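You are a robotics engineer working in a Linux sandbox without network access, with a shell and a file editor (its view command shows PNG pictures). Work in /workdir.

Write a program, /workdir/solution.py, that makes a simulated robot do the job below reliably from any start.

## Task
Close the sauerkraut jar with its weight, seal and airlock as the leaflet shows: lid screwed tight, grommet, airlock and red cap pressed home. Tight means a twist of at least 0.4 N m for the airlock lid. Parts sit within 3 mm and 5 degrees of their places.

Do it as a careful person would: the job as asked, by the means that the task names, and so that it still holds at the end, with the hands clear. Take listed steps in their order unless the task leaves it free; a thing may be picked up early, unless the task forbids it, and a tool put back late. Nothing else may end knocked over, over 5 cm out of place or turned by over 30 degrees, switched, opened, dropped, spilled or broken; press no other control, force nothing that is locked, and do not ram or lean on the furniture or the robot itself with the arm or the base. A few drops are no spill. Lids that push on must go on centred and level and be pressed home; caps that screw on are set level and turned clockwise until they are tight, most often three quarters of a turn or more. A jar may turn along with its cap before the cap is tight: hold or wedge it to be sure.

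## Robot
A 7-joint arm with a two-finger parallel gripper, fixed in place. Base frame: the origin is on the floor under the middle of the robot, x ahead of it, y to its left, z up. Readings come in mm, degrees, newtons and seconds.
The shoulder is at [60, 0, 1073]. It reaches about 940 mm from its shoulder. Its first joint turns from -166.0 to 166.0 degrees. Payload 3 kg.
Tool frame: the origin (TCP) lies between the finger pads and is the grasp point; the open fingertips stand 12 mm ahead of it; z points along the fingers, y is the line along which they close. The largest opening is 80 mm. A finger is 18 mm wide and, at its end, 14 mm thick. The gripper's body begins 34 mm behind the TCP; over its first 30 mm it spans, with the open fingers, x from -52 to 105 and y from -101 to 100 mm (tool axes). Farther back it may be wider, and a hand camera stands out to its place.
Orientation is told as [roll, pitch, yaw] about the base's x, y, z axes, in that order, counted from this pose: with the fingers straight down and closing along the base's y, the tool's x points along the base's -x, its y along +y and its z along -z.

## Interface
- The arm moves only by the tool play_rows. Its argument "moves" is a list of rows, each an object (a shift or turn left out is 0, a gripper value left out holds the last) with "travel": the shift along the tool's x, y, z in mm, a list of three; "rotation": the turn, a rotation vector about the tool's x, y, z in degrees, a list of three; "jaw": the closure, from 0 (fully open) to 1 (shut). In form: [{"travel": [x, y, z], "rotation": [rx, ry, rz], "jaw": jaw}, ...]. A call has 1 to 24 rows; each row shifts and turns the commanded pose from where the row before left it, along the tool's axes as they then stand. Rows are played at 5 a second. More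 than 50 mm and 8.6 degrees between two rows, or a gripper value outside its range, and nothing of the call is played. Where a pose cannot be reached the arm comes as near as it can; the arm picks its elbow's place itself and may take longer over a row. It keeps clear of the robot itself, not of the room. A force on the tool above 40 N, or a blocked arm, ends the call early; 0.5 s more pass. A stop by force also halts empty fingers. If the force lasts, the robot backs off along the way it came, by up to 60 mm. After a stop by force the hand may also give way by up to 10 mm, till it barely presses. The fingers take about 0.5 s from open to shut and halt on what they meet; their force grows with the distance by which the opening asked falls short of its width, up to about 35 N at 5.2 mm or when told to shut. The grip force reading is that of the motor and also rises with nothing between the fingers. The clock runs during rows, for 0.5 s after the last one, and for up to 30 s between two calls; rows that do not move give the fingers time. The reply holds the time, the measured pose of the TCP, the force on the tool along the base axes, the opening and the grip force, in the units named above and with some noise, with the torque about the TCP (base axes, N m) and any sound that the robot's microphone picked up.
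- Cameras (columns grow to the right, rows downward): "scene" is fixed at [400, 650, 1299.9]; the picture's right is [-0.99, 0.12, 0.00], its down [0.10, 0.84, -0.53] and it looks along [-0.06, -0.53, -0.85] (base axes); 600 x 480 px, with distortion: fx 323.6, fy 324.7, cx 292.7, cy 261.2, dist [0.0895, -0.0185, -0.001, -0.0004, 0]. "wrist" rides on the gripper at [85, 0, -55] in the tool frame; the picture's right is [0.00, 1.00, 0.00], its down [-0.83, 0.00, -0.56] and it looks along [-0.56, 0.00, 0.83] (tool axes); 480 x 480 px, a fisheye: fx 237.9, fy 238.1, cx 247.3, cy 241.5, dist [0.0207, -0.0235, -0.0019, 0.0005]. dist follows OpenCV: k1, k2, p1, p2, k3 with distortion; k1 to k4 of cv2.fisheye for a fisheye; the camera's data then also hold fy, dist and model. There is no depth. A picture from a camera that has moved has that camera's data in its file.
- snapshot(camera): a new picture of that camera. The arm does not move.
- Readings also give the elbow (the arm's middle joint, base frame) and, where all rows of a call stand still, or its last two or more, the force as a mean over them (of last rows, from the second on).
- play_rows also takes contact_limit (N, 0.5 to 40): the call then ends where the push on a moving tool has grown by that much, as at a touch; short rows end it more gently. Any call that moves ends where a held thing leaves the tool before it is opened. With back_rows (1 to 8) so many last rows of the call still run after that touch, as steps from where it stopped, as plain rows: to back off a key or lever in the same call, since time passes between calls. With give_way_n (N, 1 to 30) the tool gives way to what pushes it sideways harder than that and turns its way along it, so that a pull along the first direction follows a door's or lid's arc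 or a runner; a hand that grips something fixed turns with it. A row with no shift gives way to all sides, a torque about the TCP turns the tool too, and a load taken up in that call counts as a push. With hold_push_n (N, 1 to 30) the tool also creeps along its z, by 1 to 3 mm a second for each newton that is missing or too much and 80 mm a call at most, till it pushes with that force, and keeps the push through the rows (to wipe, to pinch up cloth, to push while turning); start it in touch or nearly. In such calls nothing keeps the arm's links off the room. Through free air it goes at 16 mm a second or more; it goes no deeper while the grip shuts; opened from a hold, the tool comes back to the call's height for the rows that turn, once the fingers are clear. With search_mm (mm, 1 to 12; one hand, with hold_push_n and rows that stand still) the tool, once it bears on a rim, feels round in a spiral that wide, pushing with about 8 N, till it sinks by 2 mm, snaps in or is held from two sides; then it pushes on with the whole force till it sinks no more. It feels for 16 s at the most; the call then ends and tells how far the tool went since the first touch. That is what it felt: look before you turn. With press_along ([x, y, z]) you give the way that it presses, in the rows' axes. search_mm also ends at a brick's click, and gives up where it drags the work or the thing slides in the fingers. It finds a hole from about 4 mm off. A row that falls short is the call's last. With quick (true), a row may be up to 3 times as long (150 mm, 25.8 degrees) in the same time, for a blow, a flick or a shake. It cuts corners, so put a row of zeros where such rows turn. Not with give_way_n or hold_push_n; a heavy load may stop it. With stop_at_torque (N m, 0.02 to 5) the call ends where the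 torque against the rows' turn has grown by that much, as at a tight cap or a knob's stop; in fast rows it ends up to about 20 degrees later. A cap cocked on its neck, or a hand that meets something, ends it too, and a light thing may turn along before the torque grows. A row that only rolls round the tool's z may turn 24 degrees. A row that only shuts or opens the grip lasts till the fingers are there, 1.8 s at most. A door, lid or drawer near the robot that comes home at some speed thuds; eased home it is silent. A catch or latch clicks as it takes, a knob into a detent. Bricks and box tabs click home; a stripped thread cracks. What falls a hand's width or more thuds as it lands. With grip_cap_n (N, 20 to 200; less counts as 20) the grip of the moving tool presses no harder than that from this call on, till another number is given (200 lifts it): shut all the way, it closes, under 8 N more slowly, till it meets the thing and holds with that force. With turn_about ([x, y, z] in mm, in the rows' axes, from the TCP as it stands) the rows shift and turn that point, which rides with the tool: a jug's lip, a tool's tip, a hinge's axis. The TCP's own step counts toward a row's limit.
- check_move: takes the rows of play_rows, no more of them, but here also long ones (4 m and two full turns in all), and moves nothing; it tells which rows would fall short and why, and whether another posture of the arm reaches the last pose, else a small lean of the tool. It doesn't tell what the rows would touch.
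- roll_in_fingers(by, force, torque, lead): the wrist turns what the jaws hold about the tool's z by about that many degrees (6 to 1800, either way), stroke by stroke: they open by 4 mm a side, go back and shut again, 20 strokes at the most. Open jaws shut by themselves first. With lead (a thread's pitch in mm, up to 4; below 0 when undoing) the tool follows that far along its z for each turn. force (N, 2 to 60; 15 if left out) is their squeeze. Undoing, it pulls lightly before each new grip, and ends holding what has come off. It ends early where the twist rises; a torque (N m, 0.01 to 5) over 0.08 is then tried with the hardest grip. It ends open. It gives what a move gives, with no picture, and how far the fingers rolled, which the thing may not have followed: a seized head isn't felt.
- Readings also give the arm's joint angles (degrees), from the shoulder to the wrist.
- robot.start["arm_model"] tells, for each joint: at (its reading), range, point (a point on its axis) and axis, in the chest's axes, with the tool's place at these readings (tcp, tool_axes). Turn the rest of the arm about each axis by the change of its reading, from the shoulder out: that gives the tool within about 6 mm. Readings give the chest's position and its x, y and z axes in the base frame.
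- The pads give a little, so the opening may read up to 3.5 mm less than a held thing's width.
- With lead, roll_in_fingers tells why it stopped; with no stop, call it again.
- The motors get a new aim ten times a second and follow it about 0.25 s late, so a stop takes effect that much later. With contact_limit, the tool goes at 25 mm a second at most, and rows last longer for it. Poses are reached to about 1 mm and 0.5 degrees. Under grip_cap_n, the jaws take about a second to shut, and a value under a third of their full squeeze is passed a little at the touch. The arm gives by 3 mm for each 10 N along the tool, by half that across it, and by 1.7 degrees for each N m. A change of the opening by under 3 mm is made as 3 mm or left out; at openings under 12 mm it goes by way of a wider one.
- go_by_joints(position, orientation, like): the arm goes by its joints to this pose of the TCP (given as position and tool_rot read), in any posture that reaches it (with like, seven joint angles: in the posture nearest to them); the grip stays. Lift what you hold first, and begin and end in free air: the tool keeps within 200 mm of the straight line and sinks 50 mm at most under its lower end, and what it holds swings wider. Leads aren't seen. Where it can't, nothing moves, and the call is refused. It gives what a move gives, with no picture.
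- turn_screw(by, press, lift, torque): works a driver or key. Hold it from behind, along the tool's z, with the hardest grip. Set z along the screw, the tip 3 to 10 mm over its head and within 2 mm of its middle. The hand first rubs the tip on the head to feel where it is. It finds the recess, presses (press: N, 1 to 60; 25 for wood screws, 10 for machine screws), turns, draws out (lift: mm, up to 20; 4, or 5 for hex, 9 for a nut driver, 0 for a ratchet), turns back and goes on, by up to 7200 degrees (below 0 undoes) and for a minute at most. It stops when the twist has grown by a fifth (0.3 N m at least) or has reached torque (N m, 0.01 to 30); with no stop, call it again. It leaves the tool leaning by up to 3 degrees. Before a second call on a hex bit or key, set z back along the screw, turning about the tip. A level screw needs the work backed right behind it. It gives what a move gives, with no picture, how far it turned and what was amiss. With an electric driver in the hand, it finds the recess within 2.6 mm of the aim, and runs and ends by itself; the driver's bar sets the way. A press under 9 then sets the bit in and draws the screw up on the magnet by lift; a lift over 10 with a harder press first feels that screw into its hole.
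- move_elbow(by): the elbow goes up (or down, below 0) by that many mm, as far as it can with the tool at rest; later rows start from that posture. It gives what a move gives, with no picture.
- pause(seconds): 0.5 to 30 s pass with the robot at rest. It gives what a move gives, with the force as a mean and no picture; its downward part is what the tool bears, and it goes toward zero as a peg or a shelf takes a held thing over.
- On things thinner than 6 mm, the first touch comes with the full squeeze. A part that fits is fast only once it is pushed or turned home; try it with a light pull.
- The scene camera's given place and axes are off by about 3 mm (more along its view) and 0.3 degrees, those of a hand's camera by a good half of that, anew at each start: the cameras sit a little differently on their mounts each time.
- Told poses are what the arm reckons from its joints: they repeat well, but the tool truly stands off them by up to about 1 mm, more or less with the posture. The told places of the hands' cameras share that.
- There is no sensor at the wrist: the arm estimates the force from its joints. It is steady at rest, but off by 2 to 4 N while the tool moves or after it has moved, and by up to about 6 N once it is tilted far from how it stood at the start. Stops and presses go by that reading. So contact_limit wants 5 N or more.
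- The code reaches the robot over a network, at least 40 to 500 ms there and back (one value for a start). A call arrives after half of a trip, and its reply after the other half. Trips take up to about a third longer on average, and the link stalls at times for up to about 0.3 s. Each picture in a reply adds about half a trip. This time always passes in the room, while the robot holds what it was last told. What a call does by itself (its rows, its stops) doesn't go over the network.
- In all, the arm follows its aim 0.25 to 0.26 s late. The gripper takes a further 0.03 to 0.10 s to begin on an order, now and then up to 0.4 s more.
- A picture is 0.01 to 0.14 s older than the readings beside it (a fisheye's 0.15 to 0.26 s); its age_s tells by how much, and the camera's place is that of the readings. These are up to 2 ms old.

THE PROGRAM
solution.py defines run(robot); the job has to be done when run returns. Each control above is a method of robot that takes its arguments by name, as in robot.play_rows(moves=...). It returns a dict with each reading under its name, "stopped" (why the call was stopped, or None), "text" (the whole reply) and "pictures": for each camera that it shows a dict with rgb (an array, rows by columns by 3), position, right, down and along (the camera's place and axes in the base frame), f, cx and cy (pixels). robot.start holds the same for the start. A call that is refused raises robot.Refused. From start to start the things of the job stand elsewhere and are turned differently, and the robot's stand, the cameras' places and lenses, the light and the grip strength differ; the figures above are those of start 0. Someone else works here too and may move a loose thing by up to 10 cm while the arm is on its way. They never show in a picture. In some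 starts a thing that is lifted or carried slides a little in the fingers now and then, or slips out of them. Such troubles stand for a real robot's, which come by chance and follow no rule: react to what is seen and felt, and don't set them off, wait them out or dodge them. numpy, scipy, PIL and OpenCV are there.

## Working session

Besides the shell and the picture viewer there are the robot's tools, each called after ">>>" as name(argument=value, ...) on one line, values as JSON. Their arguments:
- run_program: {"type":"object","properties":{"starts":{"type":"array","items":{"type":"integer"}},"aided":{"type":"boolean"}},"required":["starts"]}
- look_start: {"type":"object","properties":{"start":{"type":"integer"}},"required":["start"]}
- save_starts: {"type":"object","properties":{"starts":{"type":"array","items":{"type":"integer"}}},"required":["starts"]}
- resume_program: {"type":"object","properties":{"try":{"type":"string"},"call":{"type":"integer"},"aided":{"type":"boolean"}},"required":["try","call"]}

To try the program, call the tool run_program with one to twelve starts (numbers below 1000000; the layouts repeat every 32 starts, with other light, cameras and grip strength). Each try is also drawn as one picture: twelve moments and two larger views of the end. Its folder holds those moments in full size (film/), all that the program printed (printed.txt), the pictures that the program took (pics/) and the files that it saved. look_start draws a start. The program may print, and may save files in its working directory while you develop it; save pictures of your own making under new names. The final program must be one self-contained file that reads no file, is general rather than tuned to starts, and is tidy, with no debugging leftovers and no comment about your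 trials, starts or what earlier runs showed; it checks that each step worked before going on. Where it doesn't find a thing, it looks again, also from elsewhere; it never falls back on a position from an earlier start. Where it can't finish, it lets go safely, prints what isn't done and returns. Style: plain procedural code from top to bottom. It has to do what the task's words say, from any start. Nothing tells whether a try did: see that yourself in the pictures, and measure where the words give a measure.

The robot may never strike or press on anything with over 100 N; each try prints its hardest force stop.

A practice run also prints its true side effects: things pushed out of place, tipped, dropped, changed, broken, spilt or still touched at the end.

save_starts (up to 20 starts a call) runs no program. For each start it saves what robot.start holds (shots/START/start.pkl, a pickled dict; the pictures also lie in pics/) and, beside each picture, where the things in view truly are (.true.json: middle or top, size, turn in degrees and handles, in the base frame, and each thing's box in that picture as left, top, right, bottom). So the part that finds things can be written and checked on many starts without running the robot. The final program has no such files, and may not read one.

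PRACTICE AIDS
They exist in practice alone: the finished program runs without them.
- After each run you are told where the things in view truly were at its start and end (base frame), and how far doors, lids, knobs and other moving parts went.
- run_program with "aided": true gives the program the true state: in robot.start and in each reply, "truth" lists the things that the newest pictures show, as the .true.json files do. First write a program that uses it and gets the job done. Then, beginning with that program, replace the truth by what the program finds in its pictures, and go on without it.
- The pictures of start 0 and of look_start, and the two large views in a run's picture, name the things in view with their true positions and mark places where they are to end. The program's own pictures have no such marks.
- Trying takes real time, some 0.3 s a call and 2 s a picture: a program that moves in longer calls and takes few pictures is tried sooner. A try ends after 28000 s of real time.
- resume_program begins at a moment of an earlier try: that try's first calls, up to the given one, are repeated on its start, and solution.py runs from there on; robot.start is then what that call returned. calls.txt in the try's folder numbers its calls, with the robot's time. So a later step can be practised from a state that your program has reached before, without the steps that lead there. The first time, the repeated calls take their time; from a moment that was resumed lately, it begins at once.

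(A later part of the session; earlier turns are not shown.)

>>> run_program(starts=[122,103,107,109], aided=true)

```text
start 122: the program ran to its end; ended at 938 s after 648 calls; force stops 0; side effects: kj lock is still touched; picture: runs/026_start122/film.png
truly, at the start (base frame, mm): glass pickling weight middle [440.0, 160.0, 758.0], turned 167.0 degrees; jar seal middle [754.0, 223.0, 746.0], turned 80.0 degrees; airlock float middle [658.0, 210.0, 765.0], turned 80.0 degrees; airlock lid middle [549.0, -131.0, 758.0], turned 157.0 degrees; rubber grommet middle [731.0, -46.0, 749.0], turned -78.0 degrees; airlock body middle [704.0, -206.0, 757.0], turned 63.0 degrees; airlock cap middle [627.0, 373.0, 746.0], turned 11.0 degrees; sauerkraut jar middle [595.0, 50.0, 832.0], turned -90.0 degrees
truly, at the end (base frame, mm): glass pickling weight middle [593.0, 50.0, 884.0], turned 148.0 degrees; airlock float middle [594.0, 48.0, 1072.0], turned 80.0 degrees; airlock lid middle [595.0, 50.0, 921.0], turned -17.0 degrees; rubber grommet middle [594.0, 49.0, 1030.0], turned -69.0 degrees; airlock body middle [594.0, 49.0, 1063.0], turned 22.0 degrees; airlock cap middle [627.0, 373.0, 746.0], turned 11.0 degrees; sauerkraut jar middle [595.0, 50.0, 832.0], turned -94.0 degrees; drying block middle [795.0, -110.0, 752.0], turned -90.0 degrees
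Trouble with the body: the body did not go in
Trouble with the float: the fingers missed the float
Trouble with the float: the float has moved
Trouble with the float: the fingers missed the float
Trouble with the float: the fingers missed the float
Trouble with the float: the float has moved
Trouble with the float: the fingers missed the float
Trouble with the float: the fingers missed the float
Not done: float, cap

start 103: the program ran to its end; ended at 699 s after 438 calls; force stops 0; side effects: none; picture: runs/026_start103/film.png
truly, at the start (base frame, mm): glass pickling weight middle [488.0, 362.0, 758.0], turned -52.0 degrees; jar seal middle [725.0, 331.0, 746.0], turned -151.0 degrees; airlock float middle [556.0, 469.0, 765.0], turned 106.0 degrees; airlock lid middle [602.0, -20.0, 758.0], turned -36.0 degrees; rubber grommet middle [840.0, 68.0, 749.0], turned -86.0 degrees; airlock body middle [746.0, 223.0, 757.0], turned -94.0 degrees; airlock cap middle [617.0, 361.0, 746.0], turned -1.0 degrees
truly, at the end (base frame, mm): glass pickling weight middle [596.0, 200.0, 884.0], turned -77.0 degrees; airlock float middle [556.0, 469.0, 765.0], turned 106.0 degrees; airlock lid middle [595.0, 200.0, 921.0], turned 156.0 degrees; rubber grommet middle [595.0, 200.0, 941.0], turned -72.0 degrees; airlock body middle [746.0, 223.0, 757.0], turned -94.0 degrees; airlock cap middle [617.0, 361.0, 746.0], turned -1.0 degrees; sauerkraut jar middle [595.0, 200.0, 832.0], turned -95.0 degrees; drying block middle [790.0, 61.0, 752.0], turned -110.0 degrees; airlock leaflet middle [936.0, 379.0, 873.0], turned -91.0 degrees
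Trouble with the weight: stopped in row 6: the held thing left the tool; the commanded pose is now the measure
Trouble with the body: there is no clear way
Trouble with the body: there is no clear way
Trouble with the body: there is no clear way
Trouble with the body: there is no clear way
Trouble with the body: there is no clear way
Trouble with the body: there is no clear way
Trouble with the body: there is no clear way
Trouble with the body: there is no clear way
Not done: body, float, cap

start 107: the program ran to its end; ended at 1022 s after 674 calls; force stops 0; side effects: none; picture: runs/026_start107/film.png
truly, at the start (base frame, mm): glass pickling weight middle [471.0, 450.0, 758.0], turned 31.0 degrees; jar seal middle [737.0, 443.0, 746.0], turned 40.0 degrees; airlock float middle [631.0, 510.0, 765.0], turned -11.0 degrees; airlock lid middle [632.0, 36.0, 758.0], turned 179.0 degrees; rubber grommet middle [819.0, 49.0, 749.0], turned 68.0 degrees; airlock body middle [654.0, 157.0, 757.0], turned 41.0 degrees; airlock cap middle [564.0, 448.0, 746.0], turned -150.0 degrees; sauerkraut jar middle [595.0, 300.0, 832.0], turned -90.0 degrees
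truly, at the end (base frame, mm): airlock float middle [596.0, 299.0, 965.0], turned -128.0 degrees; airlock lid middle [595.0, 300.0, 921.0], turned 19.0 degrees; rubber grommet middle [778.0, 433.0, 757.0], turned -8.0 degrees; airlock body middle [774.0, 400.0, 757.0], turned 172.0 degrees; airlock cap middle [564.0, 448.0, 746.0], turned -150.0 degrees; sauerkraut jar middle [595.0, 300.0, 832.0], turned -94.0 degrees; drying block middle [795.0, 140.0, 752.0], turned -90.0 degrees
Trouble with the float: the fingers missed the float
Trouble with the float: the fingers missed the float
Trouble with the float: the fingers missed the float
Trouble with the float: the fingers missed the float
Trouble with the float: the fingers missed the float
Not done: float, cap

start 109: the program ran to its end; ended at 1023 s after 692 calls; force stops 0; side effects: none; picture: runs/026_start109/film.png
truly, at the start (base frame, mm): glass pickling weight middle [592.0, 241.0, 758.0], turned 88.0 degrees; jar seal middle [768.0, 60.0, 746.0], turned 131.0 degrees; airlock float middle [390.0, 134.0, 765.0], turned 67.0 degrees; airlock lid middle [665.0, -94.0, 758.0], turned 83.0 degrees; rubber grommet middle [768.0, 191.0, 749.0], turned -164.0 degrees; airlock body middle [698.0, -221.0, 757.0], turned -26.0 degrees; airlock cap middle [684.0, 283.0, 746.0], turned -114.0 degrees; sauerkraut jar middle [595.0, 50.0, 832.0], turned -90.0 degrees
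truly, at the end (base frame, mm): glass pickling weight middle [591.0, 50.0, 884.0], turned 121.0 degrees; airlock float middle [550.0, -51.0, 751.0], turned 81.0 degrees; airlock lid middle [594.0, 50.0, 921.0], turned -93.0 degrees; rubber grommet middle [523.0, -108.0, 751.0], turned 141.0 degrees; airlock body middle [531.0, -79.0, 766.0], turned -168.0 degrees; airlock cap middle [684.0, 283.0, 746.0], turned -114.0 degrees; sauerkraut jar middle [594.0, 50.0, 832.0], turned -91.0 degrees; drying block middle [795.0, -110.0, 752.0], turned -90.0 degrees
Trouble with the float: the fingers missed the float
Trouble with the float: the float has moved
Trouble with the float: the fingers missed the float
Trouble with the float: the float has moved
Trouble with the float: the fingers missed the float
Trouble with the float: the float is nowhere to be seen
Trouble with the float: the float is nowhere to be seen
Not done: float, cap
```

```bash
cd /workdir; cat p1_base.py; cat p4_steps.py
```

```text
"""Close the sauerkraut jar: weight, seal, lid, grommet, airlock body, float, cap.

Lengths are in mm, angles in degrees, forces in N; positions are in the base frame.
"""
from itertools import product
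from types import SimpleNamespace

import cv2
import numpy as np
from scipy.spatial.transform import Rotation

TABLE = 740.0
TRAVEL = 1100.0
UP = np.array([0.0, 0.0, 1.0])
TOOL_DOWN = np.diag([-1.0, 1.0, -1.0])
MAP_CORNER, MAP_CELL, MAP_SIZE = np.array([-500.0, -700.0]), 4.0, 475
RIM = 176.0

# Each part as coaxial tubes: outer radius, bottom, top, inner radius.
SHAPES = {
    "weight": [(35, 0, 12, 0), (10.5, 12, 36, 0)],
    "seal": [(36, 0, 10, 33), (41.5, 10, 13, 33)],
    "lid": [(46.5, 0, 20, 0), (25, 20, 37, 0)],
    "grommet": [(7, 0, 9, 0), (12, 9, 19, 0)],
    "body": [(4, 0, 20, 0), (11, 20, 23, 0), (17, 23, 84, 0)],
    "float": [(11, 0, 50, 0)],
    "cap": [(20, 0, 13, 0)],
}
# Where the fingertips go, measured from the part's foot, and the opening at which they hold it.
GRIPS = {"weight": (24, 21.5), "seal": (8.5, 7.5), "lid": (24, 49), "grommet": (11, 22.5),
         "body": (44, 33), "float": (41, 21), "cap": (1.5, 38.5)}
# The height above the table at which each part's foot belongs.
SEATS = {"weight": 126.0, "seal": 166.0, "lid": 162.5, "grommet": 191.5, "body": 192.0, "float": 218.0, "cap": 266.5}
# The heights of the foot when the part is let go, and when it has missed its opening and stands on the rim.
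RESTS = {"weight": (126, 176), "seal": (166, 176), "lid": (171, 180), "grommet": (191.5, 199.5),
         "body": (193, 210.5), "float": (235, 276), "cap": (267.5, 276)}
# When a part counts as put on: the least score, and how far aside, how high and how tilted it may be.
LEEWAY = {"weight": (0.35, 2, 8, 8), "seal": (0.45, 3, 4, 5), "lid": (0.45, 4, 14, 7), "grommet": (0.4, 3, 9, 12),
          "body": (0.3, 5, 8, 10), "float": (0.2, 4, 8, 10), "cap": (0.4, 4, 9, 15)}
PUSH_FITS = ["grommet", "body", "cap"]

now = SimpleNamespace(robot=None, reply=None, held=None, gripped=None, taken=None, snaps=0)
arm = SimpleNamespace()
camera = SimpleNamespace(mount=None, cream=None, error=np.zeros(6))
room = SimpleNamespace(parts={}, jar=None, jar_yaw=0.0, fitted=[], maps=[], cloth=None)


class Trouble(Exception):
    """A step went wrong in a way that another attempt may put right."""


# ---------------------------------------------------------------- geometry

def unit(v):
    return v / np.linalg.norm(v, axis=-1, keepdims=True)


def turn(axis, degrees):
    return Rotation.from_rotvec(np.radians(degrees) * np.asarray(axis, float)).as_matrix()


def heading(degrees):
    return turn(UP, degrees)[:, 0]


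def azimuth(v):
    return np.degrees(np.arctan2(v[1], v[0]))


def angle_between(a, b):
    return np.degrees(np.arccos(np.clip(a @ b, -1, 1)))


def least_turn(a, b):
    """The smallest rotation that takes direction a to direction b."""
    return Rotation.align_vectors([b], [a])[0].as_matrix()


def pose(foot, axis=UP):
    return SimpleNamespace(foot=np.array(foot, float), axis=np.array(axis, float))


def length(name):
    return SHAPES[name][-1][2]


def middle(name, part):
    return part.foot + length(name) / 2 * part.axis


def seat(name):
    return pose(room.jar + SEATS[name] * UP)


def tool_axes(yaw, lean=0.0):
    """Fingers down, camera looking toward yaw; a positive lean points the fingers that way too."""
    return turn(UP, yaw) @ turn([0, 1, 0], -lean) @ TOOL_DOWN


# ---------------------------------------------------------------- moving

def act(call, **arguments):
    """Call the robot. A push fit snaps as it takes and pops as it lets go, so the sounds tell how many hold."""
    now.reply = getattr(now.robot, call)(**arguments)
    heard = now.reply.get("heard") or ""
    now.snaps += heard.count("snap") - heard.count("pop")
    return now.reply


def tool_pose():
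    told = Rotation.from_euler("xyz", now.reply["tool_rot"], degrees=True).as_matrix()
    return np.array(now.reply["position"], float), told @ TOOL_DOWN


def move(goal, axes=None, step=40.0, **limits):
    """Go straight to a pose. Returns why the arm stopped early, or None."""
    place, old = tool_pose()
    spin = Rotation.from_matrix(old.T @ (old if axes is None else axes)).as_rotvec(degrees=True)
    count = int(np.ceil(max(1, np.linalg.norm(goal - place) / step, np.linalg.norm(spin) / 8)))
    rows = []
    for k in range(count):
        row_axes = old @ Rotation.from_rotvec(spin * k / count, degrees=True).as_matrix()
        rows.append({"travel": (row_axes.T @ (goal - place) / count).tolist(),
                     "rotation": (spin / count).tolist()})
    for k in range(0, count, 24):
        if act("play_rows", moves=rows[k:k + 24], **limits)["stopped"]:
            return now.reply["stopped"]
    return None


def rise(height, **limits):
    return move(tool_pose()[0] + height * UP, **limits)


def set_jaws(opening, **limits):
    act("play_rows", moves=[{"jaw": float(np.clip(1 - opening / 80, 0, 1))}], **limits)
    return now.reply["opening"]


# ---------------------------------------------------------------- looking around

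def jar_bearing():
    return azimuth(room.jar - arm.points[0])


def look_from(bearing, distance, yaw, height=TRAVEL):
    """Take a picture from high up; bearing and distance count from the shoulder."""
    place = arm.points[0] * [1, 1, 0] + distance * heading(bearing) + height * UP
    go_to([(place - back * heading(bearing), tool_axes(bearing + yaw + side), back / 4 + abs(side) / 2)
           for back in (0, 50, 100) for side in (0, -30, 30)], 80)
    return snapshot()


def sweep_for_jar():
    views = []
    for bearings, distance in (([-30, 10, 50, 90], 480), ([-60, -15, 30, 75, 110], 620)):
        if azimuth(tool_pose()[0]) > 30:
            bearings.reverse()
        views += [look_from(bearing, distance, 0, 1150) for bearing in bearings]
        balance(views)
        room.jar = find_jar(views)
        if room.jar is not None:
            return views
    raise Trouble("the jar is nowhere to be seen")


def circle_jar():
    """Calibrate the camera and measure the jar's place, from four sides."""
    bearing = jar_bearing()
    go_to([(room.jar + (RIM + 120) * UP, tool_axes(bearing), 0)], 80)
    for yaws in ((-90, 0, 90, 180), (180, 90, 0, -90)):
        views = []
        for yaw in yaws:
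            travel(room.jar + (RIM + 60) * UP, tool_axes(bearing + yaw))
            views.append(snapshot())
        calibrate(views)
        rim = fit("jar", pose(room.jar), views, (20, 20, 0.5, 0, 0, 0), 25)
        rim = fit("jar", rim, views, (5, 5, 4, 0, 0, 0), 4)
        room.jar = np.array([*rim.foot[:2], TABLE])
        if rim.score > 0.22:
            # The cloth's pattern leaves the scale open; the jar's height settles it.
            stretch = RIM / (RIM + rim.foot[2] - TABLE) - 1
            camera.error[:3] += stretch * (views[0].eye - room.jar) @ views[0].axes
            return views
    raise Trouble("the jar's rim is not where it should be")


def survey():
    """Find the jar, and map the parts and all else on the table."""
    set_jaws(80)
    views = sweep_for_jar() + circle_jar()
    views += [look_from(jar_bearing() + side, 700, 180 - side) for side in (-22, 0, 22)]
    for view in views:
        aim(view)
    map_room(views)
    room.parts = find_parts(list(SHAPES), views)


def look_at(spot):
    """Take close pictures of a spot from two sides."""
    go_overhead()
    set_jaws(80)
    views = []
    for _ in range(2):
        poses = []
        for height, lean, yaw in product((110, 160, 220, 290), (0, 15, -15, 30), range(0, 360, 30)):
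            axes = tool_axes(yaw, lean)
            place = spot - height * axes[:, 2]
            eye = place + axes @ camera.mount
            if spot[2] < TABLE + 100 and behind_jar(eye, spot + 20 * unit(room.jar - spot), stack_top()):
                continue
            alike = sum(np.exp(-angle_between(unit(eye - spot), unit(view.eye - spot)) / 30) for view in views)
            poses.append((place, axes, height / 8 + abs(lean) / 4 + 50 * alike))
        go_to(poses, 80)
        views.append(snapshot())
    return views


def loose_parts():
    return [name for name in SHAPES if name not in room.fitted]


def over_jar(point):
    return np.linalg.norm((point - room.jar)[:2]) < 55 and point[2] > TABLE + 100


def see_on_jar(name):
    """The part's pose if it shows at or near its seat, else None. The jar's place follows what is fixed to it."""
    views = look_at(middle(name, seat(name)))
    part = fit(name, seat(name), views, (6, 6, 8, 6, 6, 0), 12)
    part = fit(name, part, views, (3, 3, 3, 3, 3, 0), 4)
    if part.score < LEEWAY[name][0]:
        return None
    if name in ("seal", "lid", "grommet", "body") and in_place(name, part):
        room.jar[:2] = fit(name, seat(name), views, (3, 3, 5, 0, 0, 0), 6).foot[:2]
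    return part


def see_on_table(name, spot):
    """The part's pose if close pictures show it at or near this spot, else None."""
    for _ in range(3):
        found = find_parts(loose_parts(), look_at(spot))
        room.parts.update({other: part for other, part in found.items()
                           if part.score > 0.6 and np.linalg.norm(middle(other, part) - spot) < 120})
        if name not in found or found[name].score < 0.33:
            return None
        shift, spot = np.linalg.norm(middle(name, found[name]) - spot), middle(name, found[name])
        if shift < 45:
            return found[name]
    return None


def locate(name):
    """Measure a part from close by. Where it is not as expected, search the table and the top of the jar."""
    for distance, yaw in ((700, 150), (450, 0), (600, -80), (None, None)):
        if name in room.parts:
            spot = middle(name, room.parts.pop(name))
            part = see_on_jar(name) if over_jar(spot) else see_on_table(name, spot)
            if part is not None:
                room.parts[name] = part
                return part
        if distance is not None:
            views = [look_from(jar_bearing() + side, distance, yaw) for side in (-40, -14, 14, 40)]
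            part = find_parts([name], views).get(name)
            room.parts[name] = part if part is not None and part.score > 0.25 else seat(name)
    room.parts.pop(name, None)
    raise Trouble(f"the {name} is nowhere to be seen")


def in_place(name, part):
    _, aside, above, tilt = LEEWAY[name]
    offset = middle(name, part) - middle(name, seat(name))
    return np.linalg.norm(offset[:2]) < aside and -8 < offset[2] < above and angle_between(part.axis, UP) < tilt


# ---------------------------------------------------------------- picking up

def grips(name, part, opening):
    """Poses for taking a part, with costs. A lean is the angle between the fingers and the part's axis."""
    frame = turn(UP, azimuth(part.axis)) @ turn([0, 1, 0], angle_between(part.axis, UP))
    most = {"body": 90, "float": 60, "grommet": 40, "weight": 15}.get(name, 30)
    jar, balls, poses = obstacles(name, loose=False), hand_balls(GRIPS[name][1]), []
    for lean, yaw in product(np.arange(-90, 91, 7.5), range(0, 360, 15)):
        own = tool_axes(yaw, lean)
        axes = frame @ own
        slant, slope = angle_between(axes[:, 2], -UP), abs(axes[2, 1])
        if abs(lean) > most or slant > 50 or slope > 0.3:
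            continue
        offset = (GRIPS[name][0] + abs(own[2]) @ [9, 0, 12]) * UP + (37 * own[:, 1] if name == "seal" else 0)
        later = hand_gap((room.jar + (RESTS[name][0] + 3) * UP + offset)[None], own[None], balls, jar)[0]
        place = part.foot + frame @ offset
        place[2] = max(place[2], TABLE + 1.5 + abs(axes[2]) @ [9, opening / 2 + 14, 12])
        if later > 0:
            poses.append((place, axes, 0.5 * abs(lean) + 0.01 * slant ** 2 + 40 * slope + 20 * np.exp(-later / 5)))
    return poses


def in_room(held):
    place, axes = tool_pose()
    return pose(place + axes @ held.foot, axes @ held.axis)


def in_hand(part):
    place, axes = tool_pose()
    return pose((part.foot - place) @ axes, part.axis @ axes)


def holding(name):
    squash = 13 if name == "grommet" else 4
    return now.held is not None and -squash < now.reply["opening"] - GRIPS[name][1] < 3


def carry(name, goal, axes=None, **options):
    travel(goal, axes, **options)
    if not holding(name):
        raise Trouble(f"the {name} slipped out of the fingers")


def see_held(name, guess):
    """How a picture shows the part in the fingers, or None."""
    slack = {"seal": (3, 1, 4, 5, 5, 0), "body": (3, 0, 3, 0, 4, 0)}.get(name, (1.2, 0, 5, 0, 3, 0))
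    seen = fit(name, in_room(guess), [snapshot()], slack, 9, tool_pose()[1])
    return in_hand(seen) if seen.score > 0.4 else None


def watch_for_slide(name):
    """Compare the held part with how it looked when it was gripped, and allow for any slide."""
    gripped, before = now.gripped
    seen = see_held(name, gripped)
    if seen is None or before is None:
        return
    slide, tip = middle(name, seen) - middle(name, before), least_turn(before.axis, seen.axis)
    if name == "seal":
        now.held = seen
    elif np.linalg.norm(slide) > 1.3 or angle_between(before.axis, seen.axis) > 2.5:
        axis = tip @ gripped.axis
        now.held = pose(middle(name, gripped) + slide - length(name) / 2 * axis, axis)


def pick(name, part):
    go_overhead()
    for spare in (18, 7):
        opening = GRIPS[name][1] + spare
        routes = plan(grips(name, part, opening), hand_balls(opening), obstacles(name), 45)
        if routes:
            break
    route = take_route(routes)
    set_jaws(opening)
    seen = fit(name, part, [snapshot()], (2, 2, 0.3, 0, 0, 3))
    if seen.score < 0.25 or np.linalg.norm(middle(name, seen) - middle(name, part)) > 4:
        raise Trouble(f"the {name} has moved")
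    if move(route.place, route.axes, step=5, contact_limit=7):
        raise Trouble(f"the fingers met something on their way to the {name}")
    set_jaws(0)
    now.held, now.taken = in_hand(part), route.axes
    if not holding(name):
        raise Trouble(f"the fingers missed the {name}")
    if name != "seal":
        axis = unit(now.held.axis * [1, 0, 1])
        now.held = pose((middle(name, now.held) - length(name) / 2 * axis) * [1, 0, 1], axis)
    now.gripped = now.held, see_held(name, now.held)
    carry(name, tool_pose()[0] + 45 * UP, step=8)
    watch_for_slide(name)


def let_go(name):
    set_jaws(GRIPS[name][1] + {"weight": 6, "seal": 10}.get(name, 15))
    room.parts[name], now.held = in_room(now.held), None
    travel(tool_pose()[0] + 30 * UP, step=10)


def put_down(name):
    """Lay the held part on a free patch of the table, the way up that it was taken."""
    spots = map_points(0)[::8, ::8][cv2.erode(np.uint8(room.cloth), disc(60))[::8, ::8] > 0]
    costs = abs(np.linalg.norm(spots, axis=1) - 580) / 10 + np.linalg.norm(spots - room.jar, axis=1) / 20
    costs += 200 * np.exp(-gaps(spots, obstacles(name), floor=-np.inf) / 50)
    poses = []
    for k, yaw in product(np.argsort(costs)[:6], range(0, 360, 45)):
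        axes = turn(UP, yaw) @ now.taken
        part = pose(axes @ now.held.foot, axes @ now.held.axis)
        poses.append((spots[k] - middle(name, part) * [1, 1, 0] + (10 - lowest(name, part)) * UP, axes, costs[k]))
    go_to(poses, now.reply["opening"], 10, name)
    rise(-26, step=2, contact_limit=6)
    let_go(name)


# ---------------------------------------------------------------- putting on

def tool_for(height, axes):
    """The tool's pose, near these axes, that holds the part upright over the jar with its foot at this height."""
    axes = least_turn(axes @ now.held.axis, UP) @ axes
    return room.jar + height * UP - axes @ now.held.foot, axes


def push(force, **options):
    """Press straight down with this force."""
    act("play_rows", moves=[{}] * 8, hold_push_n=force, press_along=(-tool_pose()[1][2]).tolist(), **options)


def put_on(name):
    """Bring the held part over the jar, lower it into its opening and let go."""
    rest, rim = RESTS[name]
    go_overhead()
    upright = tool_for(0, tool_pose()[1])[1]
    poses = [(*tool_for(rest + 3, turn(UP, yaw) @ upright), 0) for yaw in range(0, 360, 15)]
    go_to(poses, now.reply["opening"], rim + 25 - rest, name)
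    watch_for_slide(name)
    for height in (rim + 14, rim + 9):
        carry(name, *tool_for(height, tool_pose()[1]), step=10)
    act("pause", seconds=0.5)
    move(*tool_for(rest - 6, tool_pose()[1]), step=2, contact_limit=6)
    if holding(name) and in_room(now.held).foot[2] - TABLE > (rest + rim) / 2:
        push(28 if name == "grommet" else 8, search_mm=5)
        if name != "grommet":
            rise(min(0, TABLE + rest - 6 - in_room(now.held).foot[2]), step=2, contact_limit=6)
    if not holding(name):
        raise Trouble(f"the {name} slipped out of the fingers")
    if in_room(now.held).foot[2] - TABLE > (rest + rim) / 2 and not snapped(name):
        raise Trouble(f"the {name} did not go in")
    let_go(name)


def snapped(name):
    return name in PUSH_FITS and now.snaps > PUSH_FITS.index(name)


def press_home(name):
    """Press on a push fit with the fingertips until it and all below it have snapped."""
    opening = 18 if name == "body" else 0
    home = room.jar + (SEATS[name] + length(name) + 12) * UP
    route = go_to([(home + 3 * UP, tool_axes(yaw), 0) for yaw in range(0, 360, 30)], opening, 20, name)
    set_jaws(opening)
    for aside, extra in (((0, 0), 0), ((1, -1), 2), ((-1, 1), 3), ((-1, -1), 3)):
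        travel(home + [*aside, 12], route.axes, step=10)
        rise(-16, step=2, contact_limit=6)
        for force in (12, 18, 24, 30):
            if not snapped(name):
                push(force, give_way_n=1)
        for _ in range(extra):
            if not snapped(name):
                rise(-1.2)
        height = tool_pose()[0][2] - home[2]
        push(2, give_way_n=1)
        rise(10, step=3)
        if snapped(name):
            return
    if abs(height) > 2:
        raise Trouble(f"the {name} does not go home")
    print(f"The {name} is down on its seat, but no snap was heard")
    now.snaps = PUSH_FITS.index(name) + 1


def twist():
    return -now.reply["torque"][2]


def turn_lid():
    """One clockwise stroke. Returns the greatest twist that the lid has taken."""
    free, most = twist(), 0
    set_jaws(0)
    if abs(now.reply["opening"] - GRIPS["lid"][1]) > 4:
        raise Trouble("the fingers missed the lid")
    rows = int(min(now.reply["joints allow a turn about the tool's z of"][0] - 30, 240) // 10)
    if act("play_rows", moves=[{"rotation": [0, 0, 10]}] * rows, hold_push_n=5, stop_at_torque=0.3)["stopped"]:
        for _ in range(16):
            act("play_rows", moves=[{"rotation": [0, 0, 1.5 if most < 0.55 else 1.0]}])
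            most = max(most, abs(twist() - free))
            if most > 0.8:
                break
    return most


def screw_lid(lid):
    """Turn the lid, stroke by stroke, until it is tight."""
    opening, height = GRIPS["lid"][1] + 16, lid.foot[2] + GRIPS["lid"][0] + 12
    yaws = [jar_bearing() + yaw for yaw in (180, 150, 120)]
    go_to([(room.jar + (height - TABLE) * UP, tool_axes(yaw), 5 * k) for k, yaw in enumerate(yaws)], opening, 30, "lid")
    set_jaws(opening)
    firm = 0
    for _ in range(8):
        move(np.array([*room.jar[:2], height]), tool_axes(azimuth(-tool_pose()[1][:, 0])), step=5, contact_limit=7)
        most = turn_lid()
        height = tool_pose()[0][2]
        set_jaws(opening)
        travel(tool_pose()[0] + 25 * UP, step=10)
        firm += most > 0.6
        if most > 0.8 or firm > 1:
            return
        back = -now.reply["joints allow a turn about the tool's z of"][1] - 25
        act("play_rows", moves=[{"rotation": [0, 0, -20]}] * int(np.clip(back // 20, 1, 13)))
    raise Trouble("the lid does not get tight")


# ---------------------------------------------------------------- the job

def fasten(name, part):
    """Screw or press a part home, and see that it has come down to its seat."""
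    if name == "lid":
        screw_lid(part)
    elif not snapped(name):
        press_home(name)
    part = see_on_jar(name)
    if part is not None and part.foot[2] > seat(name).foot[2] + 5:
        raise Trouble(f"the {name} stands too high")


def back_off(name):
    """After trouble, empty the hand safely and draw it back."""
    try:
        if holding(name):
            put_down(name)
        elif now.held is not None:
            lost = middle(name, in_room(now.held))
            room.parts[name] = seat(name) if over_jar(lost) else pose([*lost[:2], TABLE])
            now.held = None
            set_jaws(GRIPS[name][1] + 6)
        go_overhead()
    except (Trouble, now.robot.Refused) as trouble:
        print(f"While backing off: {trouble}")


def assemble(name):
    """Look, act and look again until the part is on the jar and fast. Returns whether it is."""
    for _ in range(8):
        try:
            if holding(name):
                put_on(name)
            part = seat(name) if snapped(name) else locate(name)
            if in_place(name, part):
                if name == "lid" or name in PUSH_FITS:
                    fasten(name, part)
                return True
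            pick(name, part)
            put_on(name)
        except (Trouble, now.robot.Refused) as trouble:
            print(f"Trouble with the {name}: {trouble}")
            back_off(name)
    return False


def run(robot):
    now.robot, now.reply = robot, robot.start
    learn_arm(robot.start)
    place, axes = tool_pose()
    camera.mount = (robot.start["pictures"]["wrist"]["position"] - place) @ axes
    try:
        survey()
        for name in SHAPES:
            if not assemble(name):
                break
            room.fitted.append(name)
            room.parts.pop(name, None)
        go_overhead()
    except (Trouble, robot.Refused) as trouble:
        print(f"Stopped: {trouble}")
    print(f"Not done: {', '.join(loose_parts())}" if loose_parts() else "The jar is closed")
```

```bash
cd /workdir; cat p2_plan.py; cat log.py; cat lg.sh; cat build.sh
```

```text
# ---------------------------------------------------------------- the arm's model

def learn_arm(start):
    """Keep the joint axes, and cover the arm's links with balls that include a safety margin."""
    model, chest = start["arm_model"], np.array(start["chest position"])
    arm.at = np.array(model["at"])
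    arm.low, arm.high = np.array(model["range"]).T
    arm.points, arm.axes = np.array(model["point"]) + chest, unit(np.array(model["axis"]))
    arm.tcp, arm.tool = np.array(model["tcp"]) + chest, np.array(model["tool_axes"]).T
    elbow, wrist, flange = arm.points[[3, 4, 6]]
    forearm, hinge, spindle = arm.axes[4:]
    out = unit(np.cross(spindle, np.cross(flange - wrist, spindle)))
    balls = [(3, elbow + 50 * side * arm.axes[3], 60) for side in (-1, 1)]
    balls += [(4, wrist - back * forearm + side * hinge, radius) for back, side, radius in (
        (310, 0, 60), (250, 0, 58), (200, 20, 54), (160, 55, 42), (115, 80, 36), (60, 85, 42),
        (0, 80, 52), (0, 40, 52))]
    balls += [(5, wrist + far * out + down * spindle, 49) for far, down in (
        (0, 0), (45, 0), (88, -30), (88, 15), (88, 55))]
    arm.balls = [(link, centre, radius + 10) for link, centre, radius in balls]


def hand_balls(opening):
    """Rows of x, y, z, radius in the tool frame, margins included; the fingers come first."""
    balls = [(x, side * (opening / 2 + out), z, radius) for side in (-1, 1) for x, out, z, radius in (
        (-3, 7, 5, 7), (3, 7, 5, 7), (0, 8, -8, 10), (0, 14, -24, 14))]
    balls += [(0, y, -54, 25) for y in range(-81, 82, 27)]
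    balls += [(0, y, -76, 36) for y in range(-70, 71, 35)]
    balls += [(-40, y, z, 17) for y in (-14, 14) for z in (-54, -80)]
    balls += [(93, 0, -65, 29), (55, 0, -88, 17), (0, 0, -120, 52), (0, -62, -122, 36), (0, 70, -112, 30)]
    return np.array(balls, float)


def forward(joints):
    """Tool poses, and each link's motion since the start, for rows of joint angles."""
    axes, shift, links = np.tile(np.eye(3), (len(joints), 1, 1)), np.zeros((len(joints), 3)), []
    for j in range(7):
        step = turn(arm.axes[j], joints[:, j, None] - arm.at[j])
        shift = shift + np.einsum("nij,nj->ni", axes, arm.points[j] - step @ arm.points[j])
        axes = axes @ step
        links.append((axes, shift))
    return axes @ arm.tcp + shift, axes @ arm.tool, links


def inverse(places, axes, joints, rounds):
    """The nearest joint angles that give these poses, and the errors that remain."""
    for _ in range(rounds):
        at, facing, links = forward(joints)
        error = np.hstack([places - at, 200 * Rotation.from_matrix(axes @ facing.swapaxes(1, 2)).as_rotvec()])
        jacobian = np.zeros((len(joints), 6, 7))
        for j, (link_axes, shift) in enumerate(links):
            line = link_axes @ arm.axes[j]
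            jacobian[:, :3, j] = np.cross(line, at - link_axes @ arm.points[j] - shift)
            jacobian[:, 3:, j] = 200 * line
        pull = np.linalg.solve(jacobian @ jacobian.swapaxes(1, 2) + 100 * np.eye(6), error[..., None])
        change = np.degrees(jacobian.swapaxes(1, 2) @ pull)[..., 0]
        change /= np.maximum(1, abs(change).max(axis=1, keepdims=True) / 25)
        joints = np.clip(joints + change, arm.low + 3, arm.high - 3)
    return joints, np.linalg.norm(error, axis=1)


# ---------------------------------------------------------------- keeping clear

def solid(foot, axes, outer, low, high, inner=0, half=(0, 0)):
    """A tube, or with half sizes a box with round corners, along the third of its axes."""
    return foot, axes, outer, low, high, inner, np.array(half)


def solids_of(name, part):
    return [solid(part.foot, least_turn(UP, part.axis), *tube) for tube in SHAPES[name]]


def stack_top():
    return max([RIM] + [SEATS[name] + length(name) for name in room.fitted])


def obstacles(without=None, loose=True):
    """The parts, the jar and its holder."""
    parts = {**(room.parts if loose else {}), **{name: seat(name) for name in room.fitted}}
    solids = [piece for name, part in parts.items() if name != without for piece in solids_of(name, part)]
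    if room.jar is not None:
        axes = turn(UP, room.jar_yaw)
        solids += [solid(room.jar, axes, 0, 0, 8, half=(71, 84)), solid(room.jar, axes, 0, 0, 41, half=(62, 62)),
                   solid(room.jar, axes, 26, 0, 135, half=(19, 19)), solid(room.jar, axes, 54, 135, 150, 38),
                   solid(room.jar, axes, 43, 150, RIM, 38)]
    return solids


def gaps(points, solids, floor=TABLE):
    """Distances from points to the table, to these solids and to all that is on the map."""
    gap = points[..., 2] - floor
    for foot, axes, outer, low, high, inner, half in solids:
        local = (points - foot) @ axes
        radius = np.hypot(*np.moveaxis(np.maximum(abs(local[..., :2]) - half, 0), -1, 0))
        aside = np.maximum(radius - outer, inner - radius)
        beyond = np.maximum(low - local[..., 2], local[..., 2] - high)
        gap = np.minimum(gap, np.hypot(np.maximum(aside, 0), np.maximum(beyond, 0)))
    for distances, height in room.maps:
        cell = np.clip((points[..., :2] - MAP_CORNER) / MAP_CELL, 0, MAP_SIZE - 1).astype(int)
        above = np.maximum(points[..., 2] - TABLE - height, 0)
        gap = np.minimum(gap, np.hypot(distances[cell[..., 1], cell[..., 0]], above))
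    return gap


def hand_gap(places, axes, balls, solids):
    """The least room that the hand has at each pose. The fingers need less of it than the rest."""
    points = places[:, None] + balls[:, :3] @ axes.swapaxes(1, 2)
    gap = gaps(points, solids) - balls[:, 3]
    fingers = gaps(points[:, :8] + 1.5 * UP, solids) - balls[:8, 3]
    return np.minimum(gap[:, 8:].min(axis=1), np.where(fingers < 0, fingers, 12 + 4 * fingers).min(axis=1))


def arm_gap(joints, balls, solids):
    places, axes, links = forward(joints)
    points = np.stack([links[link][0] @ centre + links[link][1] for link, centre, _ in arm.balls], axis=1)
    gap = gaps(points, solids) - [radius for _, _, radius in arm.balls]
    return np.minimum(gap.min(axis=1), hand_gap(places, axes, balls, solids))


def follow(joints, places, axes, balls, solids, steps):
    """Try straight moves on the model: the joints at their ends, and the least room on the way."""
    first, facing, _ = forward(joints)
    spin = Rotation.from_matrix(axes @ facing.swapaxes(1, 2)).as_rotvec()
    least = np.full(len(joints), np.inf)
    for share in np.arange(1, steps + 1) / steps:
        before = joints
        joints, error = inverse(first + share * (places - first),
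                                Rotation.from_rotvec(share * spin).as_matrix() @ facing, joints, 4)
        failed = (error > 2) | (abs(joints - before).max(axis=1) > 35) | (joints[:, 3] < 28)
        least = np.minimum(least, np.where(failed, -100, arm_gap(joints, balls, solids)))
    return joints, least


def overhead(places, axes):
    """Places at travelling height over these, drawn in toward the shoulder as far as the reach needs."""
    high = np.column_stack([places[:, :2], np.maximum(places[:, 2], TRAVEL)])
    wrist = high - 207 * axes[:, :, 2] - arm.points[0]
    flat = np.linalg.norm(wrist[:, :2], axis=1)
    most = np.sqrt(np.maximum(765 ** 2 - wrist[:, 2] ** 2, 1))
    high[:, :2] -= unit(wrist[:, :2]) * np.maximum(flat - most, 0)[:, None]
    return high


def plan(poses, balls, solids, hover, most=70):
    """Routes from overhead down to poses given as (place, axes, cost), the best route first.

    Each pose is tried from the present posture, and from postures with the elbow swung aside.
    """
    if not poses:
        return []
    places, axes, costs = (np.array(column) for column in zip(*poses))
    room_left = hand_gap(places, axes, balls, solids)
    order = np.argsort(costs + 30 * np.exp(-np.maximum(room_left, 0) / 10))
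    order = order[room_left[order] > 0][:most]
    if not len(order):
        return []
    present = np.array(now.reply["joint angles"])
    high = overhead(places[order], axes[order])
    direct, direct_gap = follow(np.tile(present, (len(order), 1)), high, axes[order], balls, solids, 14)
    swings = np.repeat([0, -35, 35, -70, 70], len(order))
    index = np.tile(order, 5)
    bearing = azimuth((places[index] - arm.points[0]).T)
    roll = (bearing - azimuth(axes[index, :, 1].T) + 90 + 225) % 360 - 225
    seeds = np.column_stack([bearing - 0.6 * swings, 0 * swings + 35, swings, 0 * swings + 90,
                             -0.6 * swings, 0 * swings + 55, roll])
    swung, error = inverse(np.tile(high, (5, 1)), axes[index], seeds, 25)
    swung_gap = np.where(error < 2, np.inf, -100)
    for share in np.linspace(0.1, 1, 8):
        between = present + share * (swung - present)
        sagging = forward(between)[0][:, 2] < min(TRAVEL, tool_pose()[0][2]) - 15
        swung_gap = np.minimum(swung_gap, np.where(sagging, -100, arm_gap(between, balls, solids)))
    index = np.concatenate([order, index])
    top, least = np.vstack([direct, swung]), np.concatenate([direct_gap, swung_gap])
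    by_joints = np.arange(len(top)) >= len(order)
    joints, gap = follow(top, places[index] + hover * UP, axes[index], balls, solids, 8)
    joints, last_gap = follow(joints, places[index], axes[index], balls, solids, 3)
    least = np.minimum(least, np.minimum(gap, last_gap))
    slack = np.minimum(joints - arm.low, arm.high - joints).min(axis=1)
    total = (costs[index] + 30 * np.exp(-np.maximum(least, 0) / 10) + 20 * np.exp(-slack / 10) + 4 * by_joints
             + 15 * np.exp(-(joints[:, 3] - 28) / 12) + 0.01 * abs(top - present).sum(axis=1)
             + 0.2 * np.maximum(abs(top[:, 2]) - 30, 0))
    return [SimpleNamespace(choice=index[k], place=places[index[k]], axes=axes[index[k]], cost=total[k],
                            posture=top[k] if by_joints[k] else None, hover=hover, gap=least[k], joints=joints[k])
            for k in np.argsort(total) if least[k] > 0]


def travel(goal, axes=None, **options):
    """Move through what should be free air. Returns whether the arm got there."""
    stopped = move(goal, axes, **options)
    if stopped:
        raise Trouble(stopped)
    return np.linalg.norm(tool_pose()[0] - goal) < 5


def go_overhead():
    place, axes = tool_pose()
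    if place[2] < TABLE + stack_top() + 40:
        travel(place + 40 * UP, step=15)
    if place[2] < TRAVEL - 5:
        travel(overhead(tool_pose()[0][None], axes[None])[0])


def swing_to(place, axes, posture):
    angles = Rotation.from_matrix(axes @ TOOL_DOWN).as_euler("xyz", degrees=True)
    try:
        act("go_by_joints", position=place.tolist(), orientation=angles.tolist(), like=posture.tolist())
    except now.robot.Refused:
        return False
    if now.reply["stopped"]:
        raise Trouble(now.reply["stopped"])
    return True


def take_route(routes):
    """Travel to the hovering place of the first of these routes that the arm manages."""
    for route in routes[:1] + [route for route in routes[1:] if route.posture is not None][:8]:
        high = overhead(route.place[None], route.axes[None])[0]
        arrived = travel(high, route.axes) if route.posture is None else swing_to(high, route.axes, route.posture)
        if arrived and travel(route.place + route.hover * UP, route.axes):
            return route
        go_overhead()
    raise Trouble("there is no clear way")


def go_to(poses, opening, hover=1.0, without=None):
    go_overhead()
    return take_route(plan(poses, hand_balls(opening), obstacles(without), hover))


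# ======== development logging
import pickle,time,functools,sys
np.set_printoptions(precision=1,suppress=True,linewidth=220)
_T={};_n=[0];_calls=[0];_lines=[];_events=[]
def L(*a):
    _lines.append(f"[{_calls[0]} {now.reply['clock']:.0f}s] "+' '.join(' '.join(str(x) for x in a).split(' ')).replace('  ',' '));open('log.txt','w').write('\n'.join(_lines)+'\n')
def print(*a):
    L('PRINT',*a);sys.stdout.write(' '.join(str(x) for x in a)[:110]+'\n')
def _tr(r):
    for t in r.get('truth',[]):_T[t['name'].split()[-1]]=t
def _err(n,part):
    if n not in _T or part is None:return ''
    t=_T[n];c=middle(n,part) if n!='jar' else part.foot+92*UP
    return f"err {c-t['centre']} tilt {angle_between(part.axis,UP):.1f}/{t['tilt']}"
def _cur():return (loose_parts()+['cap'])[0]
def _rel(n):return (np.array(_T[n]['centre'])-[*_T.get('jar',_T[n])['centre'][:2],0]).astype(int) if n in _T else ''
_act=act
def act(call,**a):
    _calls[0]+=1
    try:r=_act(call,**a)
    except now.robot.Refused as e:L('REFUSED',call,str(e)[:200]);raise
    _tr(r);n=_cur()
    if r['stopped'] or r.get('heard') or _verbose[0] or 'hold_push_n' in a:
        L(' .',np.array(r['position']),'F',np.array(r['ft_force']),'Tz',r['torque'][2],r['opening'],_rel(n),_T.get(n,{}).get('tilt'),
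          {k:v for k,v in a.items() if k in('hold_push_n','search_mm')} or '',('HEARD '+r['heard']) if r.get('heard') else '',('STOP '+r['stopped'][11:70]) if r['stopped'] else '')
    return r
_verbose=[None]
class _R:
    def __init__(s,r):s.r=r
    def __getattr__(s,k):return getattr(s.r,k)
    def snapshot(s,camera):
        r=s.r.snapshot(camera=camera);_calls[0]+=1;_tr(r);_n[0]+=1
        r['reply']={k:v for k,v in now.reply.items() if k!='pictures'};r['T']=dict(_T);r['state']=_state()
        pickle.dump(r,open(f'v{_n[0]:03}.pkl','wb'));return r
def _state():
    return dict(camera=dict(vars(camera)),room={k:(v.copy() if hasattr(v,'copy') else v) for k,v in vars(room).items() if k not in('maps','cloth')},held=now.held,now={k:v for k,v in vars(now).items() if k not in('robot','reply')})
def _wrap(name,after):
    f=globals()[name]
    def g(*a,**k):
        t=time.process_time();r=f(*a,**k);after(r,a,time.process_time()-t);return r
    globals()[name]=g
def _mark(name):
    f=globals()[name]
    def g(*a,**k):
        L('>>',name,*[x for x in a if isinstance(x,str)]);pickle.dump((_state(),room.maps,room.cloth,_T,vars(arm),now.reply['joint angles']),open(f's{_calls[0]:03}.pkl','wb'))
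        if name in('turn_lid',):_verbose[0]=1
        try:return f(*a,**k)
        finally:_verbose[0]=None
    globals()[name]=g
_fit=fit
def fit(name,guess,views,*a,**k):
    r=_fit(name,guess,views,*a,**k);who=sys._getframe(1).f_code.co_name
    if who!='identify':L(' fit',who,name,f'v{_n[0]} score {r.score:.2f} moved',r.foot-guess.foot,f'{angle_between(r.axis,guess.axis):.1f}deg',_err(name,r))
    return r
_wrap('find_parts',lambda r,a,t:L(f' found v{_n[0]}',*[f"{chr(10)+' '*16 if len(a[1])>4 else ''}{n} {p.score:.2f} {middle(n,p).round()} {_err(n,p)}" for n,p in r.items() if n==a[0][0] or len(a[1])>4]))
_wrap('plan',lambda r,a,t:L(f' plan {t:.1f}s n={len(r)}',*([f'cost {r[0].cost:.0f} gap {r[0].gap:.0f} slant {angle_between(r[0].axes[:,2],-UP):.0f} joints {r[0].posture is not None}',r[0].joints.round()] if r else [])))
_wrap('circle_jar',lambda r,a,t:L(' cal',np.round(camera.error*10),camera.mount))
_wrap('watch_for_slide',lambda r,a,t:L(' held',a[0],'slide',middle(a[0],now.held)-middle(a[0],now.gripped[0]),f'{angle_between(now.held.axis,now.gripped[0].axis):.1f}deg',now.reply['opening'],_err(a[0],in_room(now.held))))
_wrap('set_jaws',lambda r,a,t:a[0]==0 and L(' shut',r,now.reply['finger_force']))
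_wrap('travel',lambda r,a,t:r or L(' SHORT',a[0],now.reply['position'],now.reply['joint angles']))
_wrap('turn_lid',lambda r,a,t:L(f' twist {r:.2f}'))
_let=let_go
def let_go(n):
    L('>> let_go',n,f'foot {in_room(now.held).foot-room.jar}',_err(n,in_room(now.held)),'true',_rel(n));_let(n)
for _f in('assemble','pick','put_on','press_home','screw_lid','put_down','turn_lid','back_off'):_mark(_f)
_run=run
def run(robot):
    _tr(robot.start);now.reply=robot.start;t=time.time()
    try:_run(_R(robot))
    finally:
        L('END real',round(time.time()-t),'cpu',round(time.process_time()),'snaps',now.snaps,*[f"{n}{_rel(n)}{t['tilt']}" for n,t in _T.items() if n in SHAPES])
# lg.sh dir pattern [lines]
awk -v p="$2" 'f||$0~p{f=1;print}' runs/$1/log.txt | cut -c1-170 | head -${3:-50}
cd /workdir; cat p1_base.py p2_plan.py p3_vision.py p4_steps.py > final.py
if [ "$1" = final ]; then cp final.py solution.py; else cat final.py log.py $1 > solution.py; fi; python -c "import solution"
```

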